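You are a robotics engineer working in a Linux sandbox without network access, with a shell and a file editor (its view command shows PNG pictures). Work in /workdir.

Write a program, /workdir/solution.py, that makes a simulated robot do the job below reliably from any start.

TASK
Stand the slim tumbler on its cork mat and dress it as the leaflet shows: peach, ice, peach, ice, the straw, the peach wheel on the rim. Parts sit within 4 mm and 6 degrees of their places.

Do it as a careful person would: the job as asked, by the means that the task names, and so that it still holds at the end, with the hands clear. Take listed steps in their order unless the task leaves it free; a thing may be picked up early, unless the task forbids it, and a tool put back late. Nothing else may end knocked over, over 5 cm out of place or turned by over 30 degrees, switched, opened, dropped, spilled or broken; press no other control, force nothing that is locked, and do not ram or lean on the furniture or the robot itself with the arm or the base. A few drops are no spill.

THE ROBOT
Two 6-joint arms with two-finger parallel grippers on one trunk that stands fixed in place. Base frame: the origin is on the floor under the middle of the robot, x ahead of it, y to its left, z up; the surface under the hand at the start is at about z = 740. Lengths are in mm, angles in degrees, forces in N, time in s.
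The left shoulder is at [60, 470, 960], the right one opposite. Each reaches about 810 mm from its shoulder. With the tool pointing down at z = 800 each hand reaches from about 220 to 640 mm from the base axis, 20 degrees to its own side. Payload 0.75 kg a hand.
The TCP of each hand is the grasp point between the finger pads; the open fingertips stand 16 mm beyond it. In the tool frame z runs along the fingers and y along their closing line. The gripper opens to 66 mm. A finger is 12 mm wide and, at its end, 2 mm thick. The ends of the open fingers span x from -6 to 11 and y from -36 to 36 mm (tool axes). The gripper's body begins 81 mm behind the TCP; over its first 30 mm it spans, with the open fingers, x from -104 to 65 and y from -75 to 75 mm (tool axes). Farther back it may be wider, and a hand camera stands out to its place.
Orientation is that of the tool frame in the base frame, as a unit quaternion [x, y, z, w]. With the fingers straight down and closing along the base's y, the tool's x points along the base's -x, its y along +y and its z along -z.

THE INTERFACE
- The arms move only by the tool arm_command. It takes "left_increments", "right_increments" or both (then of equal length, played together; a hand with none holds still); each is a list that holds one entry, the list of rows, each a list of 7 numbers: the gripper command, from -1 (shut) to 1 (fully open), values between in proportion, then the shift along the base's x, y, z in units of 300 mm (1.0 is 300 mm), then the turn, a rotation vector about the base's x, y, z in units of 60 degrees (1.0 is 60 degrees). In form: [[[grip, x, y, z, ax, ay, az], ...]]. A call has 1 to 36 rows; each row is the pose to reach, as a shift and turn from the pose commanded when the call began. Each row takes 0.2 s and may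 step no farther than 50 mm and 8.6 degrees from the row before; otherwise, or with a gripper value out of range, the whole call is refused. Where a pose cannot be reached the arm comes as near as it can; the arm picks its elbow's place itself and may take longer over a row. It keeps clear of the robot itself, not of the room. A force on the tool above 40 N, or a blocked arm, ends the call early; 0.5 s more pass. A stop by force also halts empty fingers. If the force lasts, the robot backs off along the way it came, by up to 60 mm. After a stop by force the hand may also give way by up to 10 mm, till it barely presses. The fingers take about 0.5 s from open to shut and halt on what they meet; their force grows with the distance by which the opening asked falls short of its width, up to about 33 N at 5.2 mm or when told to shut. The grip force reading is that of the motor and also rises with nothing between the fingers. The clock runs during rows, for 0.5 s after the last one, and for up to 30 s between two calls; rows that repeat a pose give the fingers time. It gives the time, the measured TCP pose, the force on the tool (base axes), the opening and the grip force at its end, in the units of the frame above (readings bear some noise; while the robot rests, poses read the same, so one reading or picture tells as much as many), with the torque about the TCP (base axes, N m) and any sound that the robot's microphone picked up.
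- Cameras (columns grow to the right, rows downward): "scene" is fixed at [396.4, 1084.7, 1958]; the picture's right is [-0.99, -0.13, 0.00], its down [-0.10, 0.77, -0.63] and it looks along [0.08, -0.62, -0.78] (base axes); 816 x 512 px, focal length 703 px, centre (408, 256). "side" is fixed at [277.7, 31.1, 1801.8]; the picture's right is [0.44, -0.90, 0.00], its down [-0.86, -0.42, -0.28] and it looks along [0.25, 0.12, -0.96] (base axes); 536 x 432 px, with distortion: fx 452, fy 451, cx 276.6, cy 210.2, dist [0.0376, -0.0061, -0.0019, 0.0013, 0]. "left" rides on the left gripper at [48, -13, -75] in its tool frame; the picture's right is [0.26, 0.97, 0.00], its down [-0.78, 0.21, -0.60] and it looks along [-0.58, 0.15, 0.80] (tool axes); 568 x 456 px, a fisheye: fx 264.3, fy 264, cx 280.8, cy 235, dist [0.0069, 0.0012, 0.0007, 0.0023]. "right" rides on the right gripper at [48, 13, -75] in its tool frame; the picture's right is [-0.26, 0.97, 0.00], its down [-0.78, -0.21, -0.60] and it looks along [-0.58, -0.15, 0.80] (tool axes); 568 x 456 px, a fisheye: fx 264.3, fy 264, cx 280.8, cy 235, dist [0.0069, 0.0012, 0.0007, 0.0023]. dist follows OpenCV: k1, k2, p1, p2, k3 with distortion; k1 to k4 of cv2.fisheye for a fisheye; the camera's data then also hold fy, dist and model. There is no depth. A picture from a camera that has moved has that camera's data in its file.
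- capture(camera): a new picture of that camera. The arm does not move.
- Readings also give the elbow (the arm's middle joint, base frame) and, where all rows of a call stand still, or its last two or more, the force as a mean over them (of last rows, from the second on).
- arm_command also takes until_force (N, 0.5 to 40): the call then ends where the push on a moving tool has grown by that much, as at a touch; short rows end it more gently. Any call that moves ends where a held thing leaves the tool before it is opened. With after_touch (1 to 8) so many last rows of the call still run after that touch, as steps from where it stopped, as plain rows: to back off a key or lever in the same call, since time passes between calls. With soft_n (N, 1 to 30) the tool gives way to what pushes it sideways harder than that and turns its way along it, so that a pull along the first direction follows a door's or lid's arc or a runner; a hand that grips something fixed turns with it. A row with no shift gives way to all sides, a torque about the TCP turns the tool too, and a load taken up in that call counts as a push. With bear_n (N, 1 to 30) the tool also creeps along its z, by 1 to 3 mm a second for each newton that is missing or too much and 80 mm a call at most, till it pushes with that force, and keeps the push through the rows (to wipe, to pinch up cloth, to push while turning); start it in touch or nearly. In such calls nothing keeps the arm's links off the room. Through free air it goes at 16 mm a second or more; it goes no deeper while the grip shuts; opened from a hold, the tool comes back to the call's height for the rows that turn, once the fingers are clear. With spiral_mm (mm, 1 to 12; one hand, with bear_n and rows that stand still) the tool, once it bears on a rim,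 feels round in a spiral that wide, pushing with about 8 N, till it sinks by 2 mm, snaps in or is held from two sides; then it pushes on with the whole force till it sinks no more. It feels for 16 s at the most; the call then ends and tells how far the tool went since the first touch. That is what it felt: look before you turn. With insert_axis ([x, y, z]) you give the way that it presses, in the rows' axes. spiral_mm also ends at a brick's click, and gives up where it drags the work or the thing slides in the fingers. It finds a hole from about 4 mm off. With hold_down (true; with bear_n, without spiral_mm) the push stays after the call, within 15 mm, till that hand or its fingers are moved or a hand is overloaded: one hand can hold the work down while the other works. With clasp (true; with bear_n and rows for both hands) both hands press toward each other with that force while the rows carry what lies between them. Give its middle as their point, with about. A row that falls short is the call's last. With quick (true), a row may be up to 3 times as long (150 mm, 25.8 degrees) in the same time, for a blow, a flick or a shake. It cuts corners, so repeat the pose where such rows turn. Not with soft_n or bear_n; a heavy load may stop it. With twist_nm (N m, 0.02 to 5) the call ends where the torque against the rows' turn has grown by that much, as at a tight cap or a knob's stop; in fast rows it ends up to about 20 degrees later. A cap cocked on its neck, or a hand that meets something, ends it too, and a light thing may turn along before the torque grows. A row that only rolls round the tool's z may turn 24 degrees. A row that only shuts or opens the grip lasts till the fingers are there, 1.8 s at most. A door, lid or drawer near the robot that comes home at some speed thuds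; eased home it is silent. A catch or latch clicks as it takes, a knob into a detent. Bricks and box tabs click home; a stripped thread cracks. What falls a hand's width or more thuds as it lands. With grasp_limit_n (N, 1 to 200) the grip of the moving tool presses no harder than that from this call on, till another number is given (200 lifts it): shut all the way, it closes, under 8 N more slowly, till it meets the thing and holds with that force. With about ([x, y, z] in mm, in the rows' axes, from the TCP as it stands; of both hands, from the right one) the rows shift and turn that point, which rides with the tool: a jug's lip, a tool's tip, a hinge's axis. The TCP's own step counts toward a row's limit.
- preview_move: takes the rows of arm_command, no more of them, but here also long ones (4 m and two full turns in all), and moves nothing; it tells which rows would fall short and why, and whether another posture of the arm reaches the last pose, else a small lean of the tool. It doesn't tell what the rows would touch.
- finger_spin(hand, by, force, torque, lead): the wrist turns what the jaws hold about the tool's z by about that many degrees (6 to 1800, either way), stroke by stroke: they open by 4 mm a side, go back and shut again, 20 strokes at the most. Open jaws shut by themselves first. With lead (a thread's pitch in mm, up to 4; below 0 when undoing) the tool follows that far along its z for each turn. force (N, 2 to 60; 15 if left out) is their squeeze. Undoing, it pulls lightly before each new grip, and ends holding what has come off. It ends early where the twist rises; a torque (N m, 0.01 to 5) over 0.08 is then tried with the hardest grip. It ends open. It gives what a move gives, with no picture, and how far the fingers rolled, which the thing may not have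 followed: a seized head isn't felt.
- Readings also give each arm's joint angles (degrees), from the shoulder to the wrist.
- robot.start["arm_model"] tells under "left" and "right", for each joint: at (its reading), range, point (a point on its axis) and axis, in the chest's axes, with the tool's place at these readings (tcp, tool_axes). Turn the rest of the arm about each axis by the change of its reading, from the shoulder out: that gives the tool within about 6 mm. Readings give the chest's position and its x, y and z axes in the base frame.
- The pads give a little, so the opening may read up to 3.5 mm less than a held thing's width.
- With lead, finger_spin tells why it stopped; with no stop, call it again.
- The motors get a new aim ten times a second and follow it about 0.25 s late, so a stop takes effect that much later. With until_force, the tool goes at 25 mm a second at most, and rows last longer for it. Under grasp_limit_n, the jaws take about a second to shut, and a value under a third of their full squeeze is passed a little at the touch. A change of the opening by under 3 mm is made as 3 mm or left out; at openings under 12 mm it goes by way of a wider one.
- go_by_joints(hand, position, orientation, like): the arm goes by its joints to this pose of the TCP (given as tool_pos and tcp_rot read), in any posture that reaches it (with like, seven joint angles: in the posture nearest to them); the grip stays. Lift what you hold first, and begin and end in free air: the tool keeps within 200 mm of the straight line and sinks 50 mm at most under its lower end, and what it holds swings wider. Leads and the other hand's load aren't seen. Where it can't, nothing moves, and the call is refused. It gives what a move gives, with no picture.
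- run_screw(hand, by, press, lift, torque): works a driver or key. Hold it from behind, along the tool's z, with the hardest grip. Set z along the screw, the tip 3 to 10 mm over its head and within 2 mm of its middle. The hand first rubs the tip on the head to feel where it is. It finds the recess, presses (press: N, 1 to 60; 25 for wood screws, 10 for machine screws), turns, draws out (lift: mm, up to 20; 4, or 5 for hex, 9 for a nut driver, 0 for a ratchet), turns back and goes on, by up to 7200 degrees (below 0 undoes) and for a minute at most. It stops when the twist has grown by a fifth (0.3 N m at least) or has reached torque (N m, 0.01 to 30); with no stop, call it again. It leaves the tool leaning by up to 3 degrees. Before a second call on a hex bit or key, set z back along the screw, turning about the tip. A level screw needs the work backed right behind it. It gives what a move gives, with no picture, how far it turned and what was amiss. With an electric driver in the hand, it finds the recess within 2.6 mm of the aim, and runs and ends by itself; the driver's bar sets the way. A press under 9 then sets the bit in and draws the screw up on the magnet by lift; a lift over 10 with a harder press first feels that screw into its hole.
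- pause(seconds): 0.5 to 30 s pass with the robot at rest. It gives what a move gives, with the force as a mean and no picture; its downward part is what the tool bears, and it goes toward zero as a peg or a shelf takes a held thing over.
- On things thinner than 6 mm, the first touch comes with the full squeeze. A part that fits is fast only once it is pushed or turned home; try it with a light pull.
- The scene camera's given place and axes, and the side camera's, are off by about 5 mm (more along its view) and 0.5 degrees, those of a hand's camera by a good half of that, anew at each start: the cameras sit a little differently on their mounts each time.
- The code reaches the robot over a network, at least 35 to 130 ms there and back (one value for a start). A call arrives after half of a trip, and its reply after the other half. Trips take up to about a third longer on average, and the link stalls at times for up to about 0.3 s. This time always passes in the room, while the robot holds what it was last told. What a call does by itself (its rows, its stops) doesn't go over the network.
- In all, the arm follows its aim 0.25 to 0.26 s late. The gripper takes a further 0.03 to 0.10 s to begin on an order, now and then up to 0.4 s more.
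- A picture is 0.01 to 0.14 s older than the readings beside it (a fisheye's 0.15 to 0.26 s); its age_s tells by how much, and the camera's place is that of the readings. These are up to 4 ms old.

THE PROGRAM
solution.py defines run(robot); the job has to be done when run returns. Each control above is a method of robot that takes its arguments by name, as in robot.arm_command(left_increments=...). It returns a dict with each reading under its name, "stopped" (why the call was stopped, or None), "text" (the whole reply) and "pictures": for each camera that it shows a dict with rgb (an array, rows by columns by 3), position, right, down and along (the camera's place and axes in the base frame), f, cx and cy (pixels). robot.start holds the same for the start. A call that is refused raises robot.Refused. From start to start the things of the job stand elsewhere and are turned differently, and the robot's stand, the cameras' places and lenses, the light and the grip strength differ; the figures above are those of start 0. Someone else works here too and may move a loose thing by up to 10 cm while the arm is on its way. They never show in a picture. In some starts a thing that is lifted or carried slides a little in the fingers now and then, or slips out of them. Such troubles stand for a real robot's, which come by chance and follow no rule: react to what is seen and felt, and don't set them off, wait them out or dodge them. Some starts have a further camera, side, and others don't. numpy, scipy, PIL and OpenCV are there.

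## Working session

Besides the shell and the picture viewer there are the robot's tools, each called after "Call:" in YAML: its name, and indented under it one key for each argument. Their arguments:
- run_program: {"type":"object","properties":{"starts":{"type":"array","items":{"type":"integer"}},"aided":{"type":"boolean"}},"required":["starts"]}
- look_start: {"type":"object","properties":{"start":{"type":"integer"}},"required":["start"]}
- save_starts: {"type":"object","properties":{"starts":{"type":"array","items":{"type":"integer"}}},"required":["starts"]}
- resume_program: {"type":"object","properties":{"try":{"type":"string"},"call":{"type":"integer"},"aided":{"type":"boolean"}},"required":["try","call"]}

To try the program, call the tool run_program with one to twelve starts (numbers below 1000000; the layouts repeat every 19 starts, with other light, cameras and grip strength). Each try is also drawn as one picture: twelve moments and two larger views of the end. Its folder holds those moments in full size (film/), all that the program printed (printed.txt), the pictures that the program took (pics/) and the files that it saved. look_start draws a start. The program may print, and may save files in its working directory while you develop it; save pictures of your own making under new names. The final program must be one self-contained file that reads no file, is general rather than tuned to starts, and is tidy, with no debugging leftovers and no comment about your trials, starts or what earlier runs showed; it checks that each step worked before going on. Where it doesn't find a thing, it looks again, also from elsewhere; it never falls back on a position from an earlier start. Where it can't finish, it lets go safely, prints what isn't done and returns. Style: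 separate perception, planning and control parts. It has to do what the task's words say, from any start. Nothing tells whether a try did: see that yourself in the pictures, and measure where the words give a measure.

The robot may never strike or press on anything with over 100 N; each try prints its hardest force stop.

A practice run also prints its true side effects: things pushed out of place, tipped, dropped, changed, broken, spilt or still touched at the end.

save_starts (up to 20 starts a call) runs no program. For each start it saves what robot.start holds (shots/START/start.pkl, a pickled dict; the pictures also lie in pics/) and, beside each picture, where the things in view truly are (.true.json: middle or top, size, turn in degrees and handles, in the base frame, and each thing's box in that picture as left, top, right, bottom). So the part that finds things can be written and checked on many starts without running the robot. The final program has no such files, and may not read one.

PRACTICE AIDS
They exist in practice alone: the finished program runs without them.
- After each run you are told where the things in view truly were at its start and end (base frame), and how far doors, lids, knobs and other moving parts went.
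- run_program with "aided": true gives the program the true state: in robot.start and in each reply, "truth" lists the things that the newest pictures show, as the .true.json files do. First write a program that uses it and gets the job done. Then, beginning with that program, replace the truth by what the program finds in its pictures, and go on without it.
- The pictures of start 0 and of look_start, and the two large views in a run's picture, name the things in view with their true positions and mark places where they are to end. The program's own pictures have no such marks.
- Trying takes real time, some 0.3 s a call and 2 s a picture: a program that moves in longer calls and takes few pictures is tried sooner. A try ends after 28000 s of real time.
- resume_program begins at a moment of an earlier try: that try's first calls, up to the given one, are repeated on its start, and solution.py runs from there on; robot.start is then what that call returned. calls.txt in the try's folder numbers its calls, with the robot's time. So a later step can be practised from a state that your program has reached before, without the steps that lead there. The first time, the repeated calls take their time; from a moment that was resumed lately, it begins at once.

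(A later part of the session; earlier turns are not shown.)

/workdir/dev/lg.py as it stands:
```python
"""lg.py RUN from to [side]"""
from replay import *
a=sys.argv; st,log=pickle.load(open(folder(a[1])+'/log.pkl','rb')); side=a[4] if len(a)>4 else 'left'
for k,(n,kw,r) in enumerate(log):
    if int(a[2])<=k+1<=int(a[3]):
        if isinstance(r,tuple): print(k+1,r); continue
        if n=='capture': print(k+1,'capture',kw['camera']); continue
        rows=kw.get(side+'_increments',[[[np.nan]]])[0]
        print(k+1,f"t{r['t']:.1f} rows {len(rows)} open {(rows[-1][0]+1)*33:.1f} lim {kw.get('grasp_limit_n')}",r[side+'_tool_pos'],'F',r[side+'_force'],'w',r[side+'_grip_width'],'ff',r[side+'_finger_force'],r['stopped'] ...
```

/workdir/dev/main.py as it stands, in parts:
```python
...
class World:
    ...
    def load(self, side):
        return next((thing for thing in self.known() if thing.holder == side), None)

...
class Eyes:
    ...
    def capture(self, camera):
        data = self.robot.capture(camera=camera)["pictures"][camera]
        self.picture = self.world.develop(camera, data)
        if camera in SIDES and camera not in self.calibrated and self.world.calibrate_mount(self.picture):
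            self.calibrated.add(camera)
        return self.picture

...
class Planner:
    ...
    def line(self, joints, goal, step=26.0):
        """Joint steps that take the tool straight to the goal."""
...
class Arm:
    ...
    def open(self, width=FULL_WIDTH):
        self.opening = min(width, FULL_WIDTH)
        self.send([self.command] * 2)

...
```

Call:
run_program:
  starts: [0,4,3]
  aided: true

```text
start 0: the program ran to its end; ended at 167 s after 134 calls; force stops 0; side effects: pg straw broken; picture: runs/042_start0/film.png
truly, at the start (base frame, mm): rimmed cork mat middle [588.0, 239.0, 745.0], turned -75.0 degrees; slim sugared tumbler middle [538.0, 382.0, 820.0], turned -92.0 degrees; peach piece middle [418.0, 125.0, 764.0], turned -91.0 degrees; ice block middle [678.0, 501.0, 760.0], turned -112.0 degrees; peach piece middle [456.0, 69.0, 764.0], turned -111.0 degrees; ice block middle [647.0, 450.0, 760.0], turned -126.0 degrees; peach wheel middle [418.0, 17.0, 786.0], turned -103.0 degrees; striped straw middle [611.0, -86.0, 841.0], turned -90.0 degrees; garnish board middle [430.0, 65.0, 761.0], turned -103.0 degrees
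truly, at the end (base frame, mm): rimmed cork mat middle [588.0, 239.0, 745.0], turned -75.0 degrees; slim sugared tumbler middle [538.0, 382.0, 820.0], turned -92.0 degrees; peach piece middle [418.0, 125.0, 764.0], turned -91.0 degrees; ice block middle [678.0, 501.0, 760.0], turned -112.0 degrees; peach piece middle [456.0, 69.0, 764.0], turned -111.0 degrees; ice block middle [647.0, 450.0, 760.0], turned -126.0 degrees; peach wheel middle [418.0, 17.0, 786.0], turned -103.0 degrees; striped straw middle [620.0, -91.0, 841.0], turned -107.0 degrees; wooden straw stand middle [615.0, -86.0, 765.0], turned -91.0 degrees; garnish board middle [430.0, 65.0, 761.0], turned -103.0 degrees; leaflet middle [874.0, 166.0, 873.0], turned -107.0 degrees; steel ice pan middle [665.0, 475.0, 746.0], turned -120.0 degrees
  STOP stopped in row 1 (right hand): the held thing left the tool; the commanded pose is now the measured one
calls 134 pics 22 cpu 8

start 4: the program ran to its end; ended at 36 s after 24 calls; force stops 0; side effects: pg straw broken; picture: runs/042_start4/film.png
truly, at the start (base frame, mm): rimmed cork mat middle [574.0, 240.0, 745.0], turned -114.0 degrees; slim sugared tumbler middle [684.0, 384.0, 820.0], turned -123.0 degrees; peach piece middle [458.0, 144.0, 764.0], turned -99.0 degrees; ice block middle [592.0, 536.0, 760.0], turned -95.0 degrees; peach piece middle [489.0, 84.0, 764.0], turned -119.0 degrees; ice block middle [578.0, 479.0, 760.0], turned -109.0 degrees; peach wheel middle [444.0, 37.0, 786.0], turned -111.0 degrees; striped straw middle [574.0, -179.0, 841.0], turned -74.0 degrees; garnish board middle [462.0, 84.0, 761.0], turned -111.0 degrees; wooden straw stand middle [571.0, -178.0, 765.0], turned -74.0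 degrees; steel ice pan middle [587.0, 508.0, 746.0], turned -103.0 degrees
truly, at the end (base frame, mm): rimmed cork mat middle [574.0, 240.0, 745.0], turned -114.0 degrees; slim sugared tumbler middle [684.0, 384.0, 820.0], turned -123.0 degrees; peach piece middle [458.0, 144.0, 764.0], turned -99.0 degrees; ice block middle [592.0, 536.0, 760.0], turned -95.0 degrees; peach piece middle [489.0, 84.0, 764.0], turned -119.0 degrees; ice block middle [578.0, 479.0, 760.0], turned -109.0 degrees; peach wheel middle [444.0, 37.0, 786.0], turned -111.0 degrees; striped straw middle [581.0, -182.0, 841.0], turned -84.0 degrees; wooden straw stand middle [574.0, -179.0, 765.0], turned -75.0 degrees; garnish board middle [462.0, 84.0, 761.0], turned -111.0 degrees; steel ice pan middle [587.0, 508.0, 746.0], turned -103.0 degrees; cocktail cherry middle [396.0, -561.0, 753.0], turned -78.0 degrees; peach cube middle [349.0, -548.0, 753.0], turned -105.0 degrees
  STOP stopped in row 3 (right hand): the held thing left the tool; the commanded pose is now the measured one
calls 24 pics 6 cpu 4

start 3: the program ran to its end; ended at 91 s after 70 calls; force stops 0; side effects: pg straw broken; picture: runs/042_start3/film.png
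truly, at the start (base frame, mm): rimmed cork mat middle [563.0, 213.0, 745.0], turned -118.0 degrees; slim sugared tumbler middle [519.0, 400.0, 820.0], turned -82.0 degrees; peach piece middle [405.0, 117.0, 764.0], turned -127.0 degrees; ice block middle [598.0, 549.0, 760.0], turned -62.0 degrees; peach piece middle [403.0, 49.0, 764.0], turned -147.0 degrees; ice block middle [618.0, 493.0, 760.0], turned -76.0 degrees; peach wheel middle [342.0, 29.0, 786.0], turned -139.0 degrees; striped straw middle [495.0, -83.0, 841.0], turned -134.0 degrees; garnish board middle [380.0, 62.0, 761.0], turned -139.0 degrees; wooden straw stand middle [494.0, -80.0, 765.0], turned -134.0 degrees
truly, at the end (base frame, mm): rimmed cork mat middle [563.0, 213.0, 745.0], turned -118.0 degrees; slim sugared tumbler middle [519.0, 400.0, 820.0], turned -82.0 degrees; peach piece middle [405.0, 117.0, 764.0], turned -127.0 degrees; ice block middle [598.0, 549.0, 760.0], turned -62.0 degrees; peach piece middle [403.0, 49.0, 764.0], turned -147.0 degrees; ice block middle [618.0, 493.0, 760.0], turned -76.0 degrees; peach wheel middle [342.0, 29.0, 786.0], turned -139.0 degrees; striped straw middle [496.0, -85.0, 841.0], turned -153.0 degrees; wooden straw stand middle [496.0, -80.0, 765.0], turned -135.0 degrees; garnish board middle [380.0, 62.0, 761.0], turned -139.0 degrees; steel ice pan middle [610.0, 523.0, 746.0], turned -70.0 degrees; leaflet middle [867.0, 157.0, 873.0], turned -105.0 degrees
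  STOP stopped in row 1 (right hand): the held thing left the tool; the commanded pose is now the measured one
calls 70 pics 10 cpu 6
```

```bash
cd /workdir && tail -n 20 runs/042_*/jaw.txt
```

```text
==> runs/042_start0/jaw.txt <==
4.2=5.1/1.8(0.7)
4.2=4.8/0.0(0.2) 4.2=4.5/0.1(0.2) 4.2=3.9/1.7(0.4)
4.2=4.5/0.2(0.3) 4.2=4.2/0.2(0.2) 4.2=5.1/0.0(0.3) 3.9=4.8/0.1(0.5) 3.9=4.5/0.0(0.3) 3.9=3.9/2.4(0.5)
4.2=4.8/0.1(0.3) 4.2=4.5/0.1(0.1) 4.2=3.9/2.2(0.5)
4.2=5.1/0.1(0.3) 4.2=5.1/0.0(0.5) 4.2=5.1/0.1(0.5) 3.9=4.8/0.0(0.5) 3.9=3.9/0.0(0.2) 3.9=4.8/0.2(0.2) 3.6=4.2/0.0(0.2) 3.6=4.5/0.1(0.4) 3.6=3.6/0.1(0.2) 3.3=3.6/0.1(0.4) 3.3=3.6/0.1(0.7) 3.3=3.6/0.0(0.7)

==> runs/042_start3/jaw.txt <==
4.2=5.0/1.4(0.2)
4.2=5.0/0.0(0.8) 4.2=5.0/0.1(0.3) 4.2=4.7/0.1(0.3) 3.9=4.3/0.0(0.3) 3.9=4.0/0.0(0.2) 3.9=5.0/0.0(0.2) 3.6=2.9/0.0(0.3) 3.6=4.3/0.0(0.3) 3.6=4.3/0.1(0.5) 3.3=3.6/0.1(0.5) 3.3=2.5/0.1(0.3) 3.3=3.6/0.1(0.2)

==> runs/042_start4/jaw.txt <==
4.2=5.0/0.1(1.0) STOP
```

```bash
cd /workdir/dev && python lg.py 42/0 18 26 right | cut -c1-130; python - <<'E'
import pickle,cv2,numpy as np
ims=[]
for d,sel in (('034_start4',slice(-7,-1)),('042_start0',slice(5,15,4))):
    st,log=pickle.load(open(f'../runs/{d}/log.pkl','rb'))
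    c=[(k+1,r) for k,(n,kw,r) in enumerate(log) if n=='capture'][sel]
    for k,r in c:
        im=cv2.resize(np.ascontiguousarray(r['pictures']['right']['rgb'][90:250,235:315,::-1]),None,fx=2.3,fy=2.3,interpolation=cv2.INTER_CUBIC)
        cv2.putText(im,f'{d[:3]}/{k}',(2,14),0,.5,(0,255,0),1); ims.append(im)
cv2.imwrite('../tmp/a.png',np.hstack(ims))
E
```

```text
18 capture right
19 t33.8 rows 2 open 40.0 lim None [617.7, -99.3, 853.9] F [6.5, 2.3, -8.0] w 39.9 ff 0.1 
20 t35.0 rows 2 open 12.0 lim None [617.7, -99.5, 853.9] F [8.1, 2.6, -7.3] w 12.0 ff 0.0 
21 t36.8 rows 3 open 4.2 lim 2 [617.8, -99.4, 854.6] F [7.9, 2.9, 0.0] w 5.1 ff 1.8 
22 t37.9 rows 1 open 4.2 lim 200 [617.9, -99.3, 855.0] F [3.1, 1.3, -0.8] w 4.2 ff 0.8 stopped in row 1 (right hand): the held thi
23 t39.1 rows 2 open 40.0 lim None [617.9, -99.3, 855.0] F [2.8, 1.1, 0.7] w 40.2 ff 0.0 
24 t41.7 rows 10 open 66.0 lim None [619.7, -98.4, 1010.7] F [-10.4, -3.7, 1.1] w 66.0 ff 0.1 
25 capture right
26 t43.5 rows 5 open 40.0 lim None [619.4, -101.3, 986.8] F [-0.5, -0.9, 4.5] w 39.9 ff 0.0 
```

View /workdir/tmp/a.png

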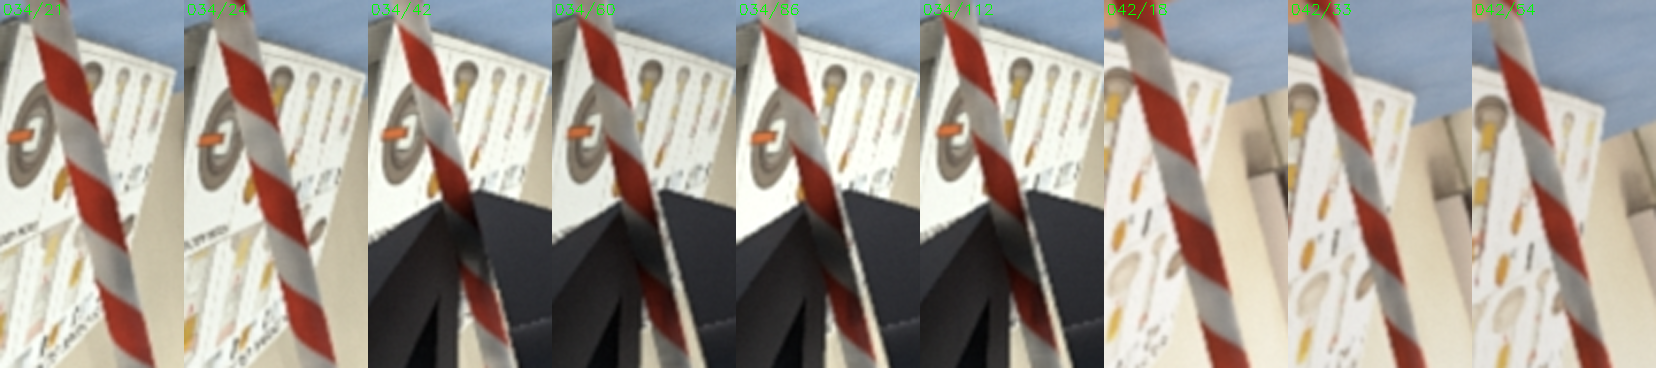

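```bash
cd /workdir && cat > dev/thick.py <<'E'
import numpy as np,cv2
def thick(rgb,rows=(60,175)):
    r,g,b=np.moveaxis(cv2.GaussianBlur(rgb.astype(np.float32),(0,0),.6),-1,0); p=np.maximum(r-2*g+b,0)/(r+10)
    p=cv2.resize(p[rows[0]:rows[1],225:310],None,fx=8,fy=1,interpolation=cv2.INTER_LINEAR)
    w=(p>0.33).sum(1)/8; return float(np.quantile(w,.85))
class G:
    def __init__(s,robot,side='right'): s.r=robot; s.side=side; s.t=robot.start['t']
    def __call__(s,w,n=3,**k):
        r=s.r.arm_command(**{s.side+'_increments':[[[w/33-1,0,0,0,0,0,0]]*n]},**k); e=r['t']-s.t-0.5-0.2*n; s.t=r['t']; s.rep=r
        return f"{w}={r[s.side+'_grip_width']}/{r[s.side+'_finger_force']}({e:.1f})"+(' STOP' if r['stopped'] else '')
    def th(s): return round(thick(s.r.capture(camera=s.side)['pictures'][s.side]['rgb']),1)
E
cat > solution.py <<'E'
import sys; sys.path.insert(0,'/workdir/dev')
from thick import *
def run(robot):
    g=G(robot); t0=g.th(); print(t0); g(12,grasp_limit_n=1)
    for ask in (6.6,6.3,6.0,5.7,5.4,5.1,4.8,4.5):
        o=[]
        for k in range(4):
            o.append(g(ask)); g(12); o.append(f'[{6*g.th()/t0:.1f}]')
        print(*o)
        if g.th()<0.8*t0: break
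E
python - <<'E'
import sys; sys.path.insert(0,'/workdir/dev')
from thick import *; import pickle
print([round(thick(p),1) for p in pickle.load(open('/workdir/runs/040_start4/p.pkl','rb'))])
for d in ('034_start4','042_start0'):
    st,log=pickle.load(open(f'/workdir/runs/{d}/log.pkl','rb')); print([(k+1,round(thick(r['pictures']['right']['rgb']),1)) for k,(n,kw,r) in enumerate(log) if n=='capture' and kw['camera']=='right'][3:])
E
```

```text
[15.2, 15.1, 15.2, 15.2, 15.0, 15.0, 15.1, 15.1, 15.1, 14.9, 15.0, 15.0]
[(15, 15.6), (21, 16.0), (24, 15.0), (42, 11.4), (60, 12.0), (86, 12.0), (112, 12.2), (122, 9.6)]
[(12, 15.5), (18, 15.6), (25, 0.0), (27, 7.2), (30, 11.4), (33, 11.4), (44, 0.0), (46, 8.0), (49, 12.4), (54, 12.1), (70, 0.0), (72, 9.7), (75, 13.0), (81, 11.6), (93, 0.0), (95, 10.3), (100, 13.1), (106, 12.0)]
```

Call:
resume_program:
  try: "030_start4"
  call: 20
  aided: true

```text
start 4: the program ran to its end; ended at 91 s after 67 calls; force stops 0; side effects: pg straw broken; picture: runs/043_start4/film.png
truly, at the start (base frame, mm): rimmed cork mat middle [574.0, 240.0, 745.0], turned -114.0 degrees; slim sugared tumbler middle [684.0, 384.0, 820.0], turned -123.0 degrees; peach piece middle [458.0, 144.0, 764.0], turned -99.0 degrees; ice block middle [592.0, 536.0, 760.0], turned -95.0 degrees; peach piece middle [489.0, 84.0, 764.0], turned -119.0 degrees; ice block middle [578.0, 479.0, 760.0], turned -109.0 degrees; peach wheel middle [444.0, 37.0, 786.0], turned -111.0 degrees; striped straw middle [574.0, -179.0, 841.0], turned -74.0 degrees; garnish board middle [462.0, 84.0, 761.0], turned -111.0 degrees; wooden straw stand middle [571.0, -178.0, 765.0], turned -74.0 degrees; steel ice pan middle [587.0, 508.0, 746.0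], turned -103.0 degrees
truly, at the end (base frame, mm): rimmed cork mat middle [574.0, 240.0, 745.0], turned -114.0 degrees; slim sugared tumbler middle [684.0, 384.0, 820.0], turned -123.0 degrees; peach piece middle [458.0, 144.0, 764.0], turned -99.0 degrees; ice block middle [592.0, 536.0, 760.0], turned -95.0 degrees; peach piece middle [489.0, 84.0, 764.0], turned -119.0 degrees; ice block middle [578.0, 479.0, 760.0], turned -109.0 degrees; peach wheel middle [444.0, 37.0, 786.0], turned -111.0 degrees; striped straw middle [573.0, -183.0, 841.0], turned -78.0 degrees; wooden straw stand middle [573.0, -178.0, 765.0], turned -74.0 degrees; garnish board middle [462.0, 84.0, 761.0], turned -111.0 degrees; steel ice pan middle [587.0, 508.0, 746.0], turned -103.0 degrees; cocktail cherry middle [396.0, -561.0, 753.0], turned -78.0 degrees; peach cube middle [349.0, -548.0, 753.0], turned -105.0 degrees
15.1
6.6=7.2/0.1(0.2) [5.4] 6.6=6.7/0.1(0.3) [5.4] 6.6=7.2/0.2(0.3) [5.3] 6.6=6.7/0.1(0.6) [5.4]
6.3=6.2/0.0(0.4) [5.2] 6.3=6.5/0.2(0.6) [5.1] 6.3=6.7/0.0(0.3) [5.1] 6.3=5.8/0.0(0.6) [5.0]
6.0=5.5/0.1(0.7) [5.1] 6.0=5.5/0.1(0.4) [4.9] 6.0=5.0/0.1(0.3) [4.8] 6.0=5.8/0.0(0.6) [4.8]
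5.7=5.3/0.3(0.7) [4.8] 5.7=6.0/0.1(0.3) [4.8] 5.7=5.8/0.1(1.0) [4.8] 5.7=5.3/0.2(0.3) [4.8]
5.4=6.0/0.0(0.4) [4.8] 5.4=5.5/0.1(0.3) [4.8] 5.4=5.5/0.1(0.8) [4.5] 5.4=5.5/0.0(0.4) [4.5]
```

```bash
cd /workdir && cat > solution.py <<'E'
import sys,pickle; sys.path.insert(0,'/workdir/dev')
from thick import *
def run(robot):
    g=G(robot); rng=np.random.default_rng(0); D=[]; s=1
    for k in range(300):
        g(rng.uniform(9,15),2); w0=g.rep['right_grip_width']; ask=rng.uniform(4.6,5.8); t0=g.t
        if k%2:
            s=-s; r=robot.arm_command(right_increments=[[[ask/33-1,0,0,s*3/300,0,0,0]]]); a=r['right_grip_width']; e=r['t']-t0-0.7; g.t=r['t']
            g(ask,1); D.append((1,w0,ask,a,g.rep['right_grip_width'],e))
        else:
            g(ask,1); D.append((0,w0,ask,g.rep['right_grip_width'],0,g.t-t0-0.7))
    pickle.dump(D,open('D.pkl','wb'))
E
cat > dev/plotD.py <<'E'
import pickle,sys,cv2,numpy as np
D=np.array(pickle.load(open(sys.argv[1]+'/D.pkl','rb'))); ims=[]
for mode in (0,1):
    im=np.full((420,700,3),255,np.uint8); X=lambda x:int((x-3)*85); Y=lambda y:int(210-y*80)
    for x in range(3,12): cv2.line(im,(X(x),0),(X(x),420),(220,)*3); cv2.putText(im,str(x),(X(x),415),0,.4,(0,0,0))
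    for y in range(-2,3): cv2.line(im,(0,Y(y)),(700,Y(y)),(220,)*3); cv2.putText(im,str(y),(0,Y(y)),0,.4,(0,0,0))
    for m,w0,ask,a,b,e in D[D[:,0]==mode]:
        cv2.circle(im,(X(w0-ask),Y(a-ask)),3,(0,0,255) if (e>0.62 if mode==0 else abs(a-b)>.35) else (0,0,0),-1)
    ims.append(im)
cv2.imwrite('/workdir/tmp/a.png',np.hstack(ims)); print(np.histogram(D[D[:,0]==0,5],np.arange(0,1.6,.1))[0])
E
```

```text
(no output)
```

Call:
run_program:
  starts: [4]
  aided: true

```text
start 4: the program ran to its end; ended at 772 s after 750 calls; force stops 0; side effects: none; picture: runs/044_start4/film.png
truly, at the start (base frame, mm): rimmed cork mat middle [574.0, 240.0, 745.0], turned -114.0 degrees; slim sugared tumbler middle [684.0, 384.0, 820.0], turned -123.0 degrees; peach piece middle [458.0, 144.0, 764.0], turned -99.0 degrees; ice block middle [592.0, 536.0, 760.0], turned -95.0 degrees; peach piece middle [489.0, 84.0, 764.0], turned -119.0 degrees; ice block middle [578.0, 479.0, 760.0], turned -109.0 degrees; peach wheel middle [444.0, 37.0, 786.0], turned -111.0 degrees; striped straw middle [574.0, -179.0, 841.0], turned -74.0 degrees; garnish board middle [462.0, 84.0, 761.0], turned -111.0 degrees; wooden straw stand middle [571.0, -178.0, 765.0], turned -74.0 degrees; steel ice pan middle [587.0, 508.0, 746.0], turned -103.0 degrees
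truly, at the end (base frame, mm): rimmed cork mat middle [574.0, 240.0, 745.0], turned -114.0 degrees; slim sugared tumbler middle [684.0, 384.0, 820.0], turned -123.0 degrees; peach piece middle [458.0, 144.0, 764.0], turned -99.0 degrees; ice block middle [592.0, 536.0, 760.0], turned -95.0 degrees; peach piece middle [489.0, 84.0, 764.0], turned -119.0 degrees; ice block middle [578.0, 479.0, 760.0], turned -109.0 degrees; peach wheel middle [444.0, 37.0, 786.0], turned -111.0 degrees; striped straw middle [574.0, -179.0, 841.0], turned -74.0 degrees; garnish board middle [462.0, 84.0, 761.0], turned -111.0 degrees; wooden straw stand middle [571.0, -178.0, 765.0], turned -74.0 degrees; steel ice pan middle [587.0, 508.0, 746.0], turned -103.0 degrees
```

```bash
cd /workdir && python dev/plotD.py runs/044_start4
```

```text
[20 42 29 38 10  6  1  0  0  0  0  0  0  0  0]
```

View /workdir/tmp/a.png

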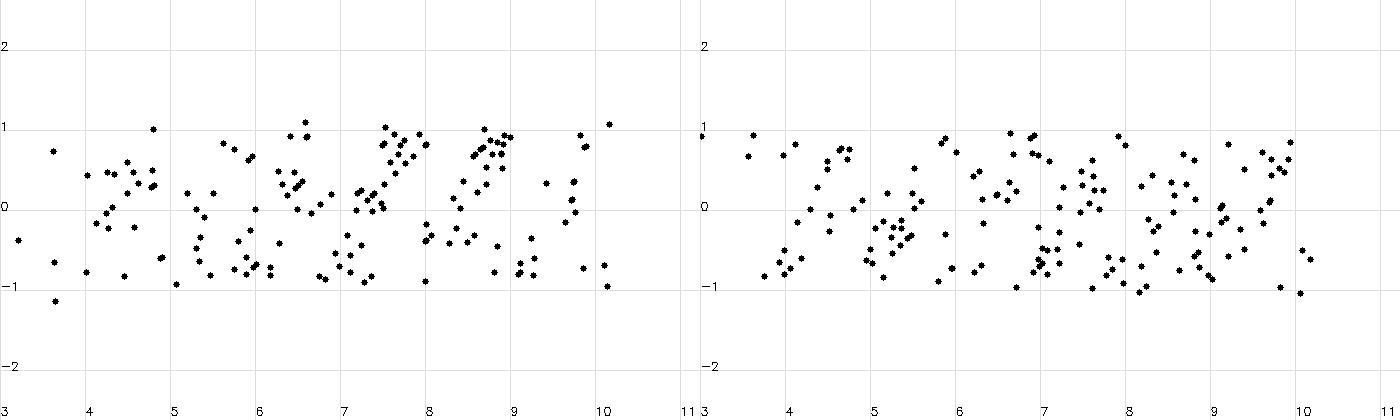

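```bash
cd /workdir; wc -l src/*.py; cat src/p5_control.py
```

```text
  161 src/p1_geometry.py
  594 src/p2_perception.py
  118 src/p3_eyes.py
  198 src/p4_planning.py
  108 src/p5_control.py
  467 src/p6_job.py
 1646 total
# ======================================================================================
# Control
# ======================================================================================

class Arm:
    """Drives one arm. Its joints stick, so each command leads the way that a joint is going."""
    PLAY = np.array([0.10, 0.72, 0.13, 0.13, 0.18, 0.11])   # the lead that a joint needs to move
    MOST_ROWS = 34

    def __init__(self, robot, world, side):
        self.robot, self.world, self.side = robot, world, side
        self.plan, self.model = Planner(world, side), world.arms[side]
        self.opening, self.held_width = FULL_WIDTH, 0.0
        self.forget_command()

    @property
    def tool(self):
        return self.world.tool(self.side)

    @property
    def width(self):
        return self.model.width

    def forget_command(self):
        self.command, self.lead = self.model.joints.copy(), np.zeros(6)

    def play(self, joints):
        T, _, points = self.model.kinematics.forward(joints)
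        reach = length((placed(T, [0, 0, -100]) - points[1])[:2])
        return self.PLAY * [1, reach / 525, 1, 1, 1, 1]

    def send(self, commands, **options):
        """Plays joint commands as rows. Returns why the call was stopped, or None."""
        forward = self.model.kinematics.forward
        start = forward(self.command)[0]
        rows = [[float(self.opening / 33 - 1), *map(float, twist_between(start, forward(q)[0]) / ([300] * 3 + [60] * 3))]
                for q in commands]
        try:
            reply = self.robot.arm_command(**{self.side + "_increments": [rows]}, **options)
        except self.robot.Refused as refusal:
            raise Trouble(f"a move was refused: {refusal}")
        self.world.read(reply)
        self.command = commands[-1]
        if reply["stopped"]:
            self.forget_command()
        return reply["stopped"]

    def follow(self, path, rest=2, **options):
        """Moves along a path of true joint angles, then rests for some rows."""
        joints, command, commands = self.plan.present(), self.command, []
        for following in path:
            step, play = following - joints, self.play(following)
            lead = np.clip(self.lead + step * play / 0.025, -play, play)
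            command = command + step + lead - self.lead
            commands.append(command)
            joints, self.lead = following, lead
        commands += [command] * rest
        for first in range(0, len(commands), self.MOST_ROWS):
            stopped = self.send(commands[first:first + self.MOST_ROWS], **options)
            if stopped:
                raise Trouble(f"the {self.side} arm was stopped: {stopped}")

    def slide(self, goal, step=26.0, **options):
        self.follow(self.plan.line(self.plan.present(), goal, step), **options)

    def rise(self, height, step=26.0):
        self.slide(self.plan.within_reach(shifted(self.tool, height * UP)), step)

    def travel(self, goal, **options):
        self.follow(self.plan.route(goal, self.width, **options))

    def settle(self, goal, across=0.6, down=1.2, angle=0.6, tries=7):
        """Corrects the pose till it is at the goal, asking a little less with each try."""
        for attempt in range(tries):
            error = twist_between(self.tool, goal) / (1 + 0.15 * attempt)
            if length(error[:2]) < across and abs(error[2]) < down and length(error[3:]) < angle:
                return
            self.slide(goal, 10.0, rest=1)

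    def reach(self, goal, step=10.0):
        self.slide(goal, step)
        self.settle(goal)

    def open(self, width=FULL_WIDTH):
        self.opening = min(width, FULL_WIDTH)
        self.send([self.command] * 2)

    def shut(self, force):
        """Shuts the fingers with this force at most. Returns the width at which they halt."""
        self.opening = 0.0
        self.send([self.command] * 3, grasp_limit_n=force)
        for _ in range(6):
            before = self.width
            self.send([self.command] * 2)
            if abs(self.width - before) < 0.3:
                break
        return self.width

    def pinch(self, width):
        """Closes on a thin, soft thing by asking for just under its width, since shutting would crush it."""
        for squeeze in (1.0, 1.0, 1.3, 1.3, 1.3, 1.6, 1.6, 1.6):
            self.open(max(width + 4.5, 12))
            self.opening = width - squeeze
            self.send([self.command] * 3, grasp_limit_n=2)
            print("pinch", squeeze, self.width)  # dbg
            if self.width < width - 0.55:
                break
        return self.width
```

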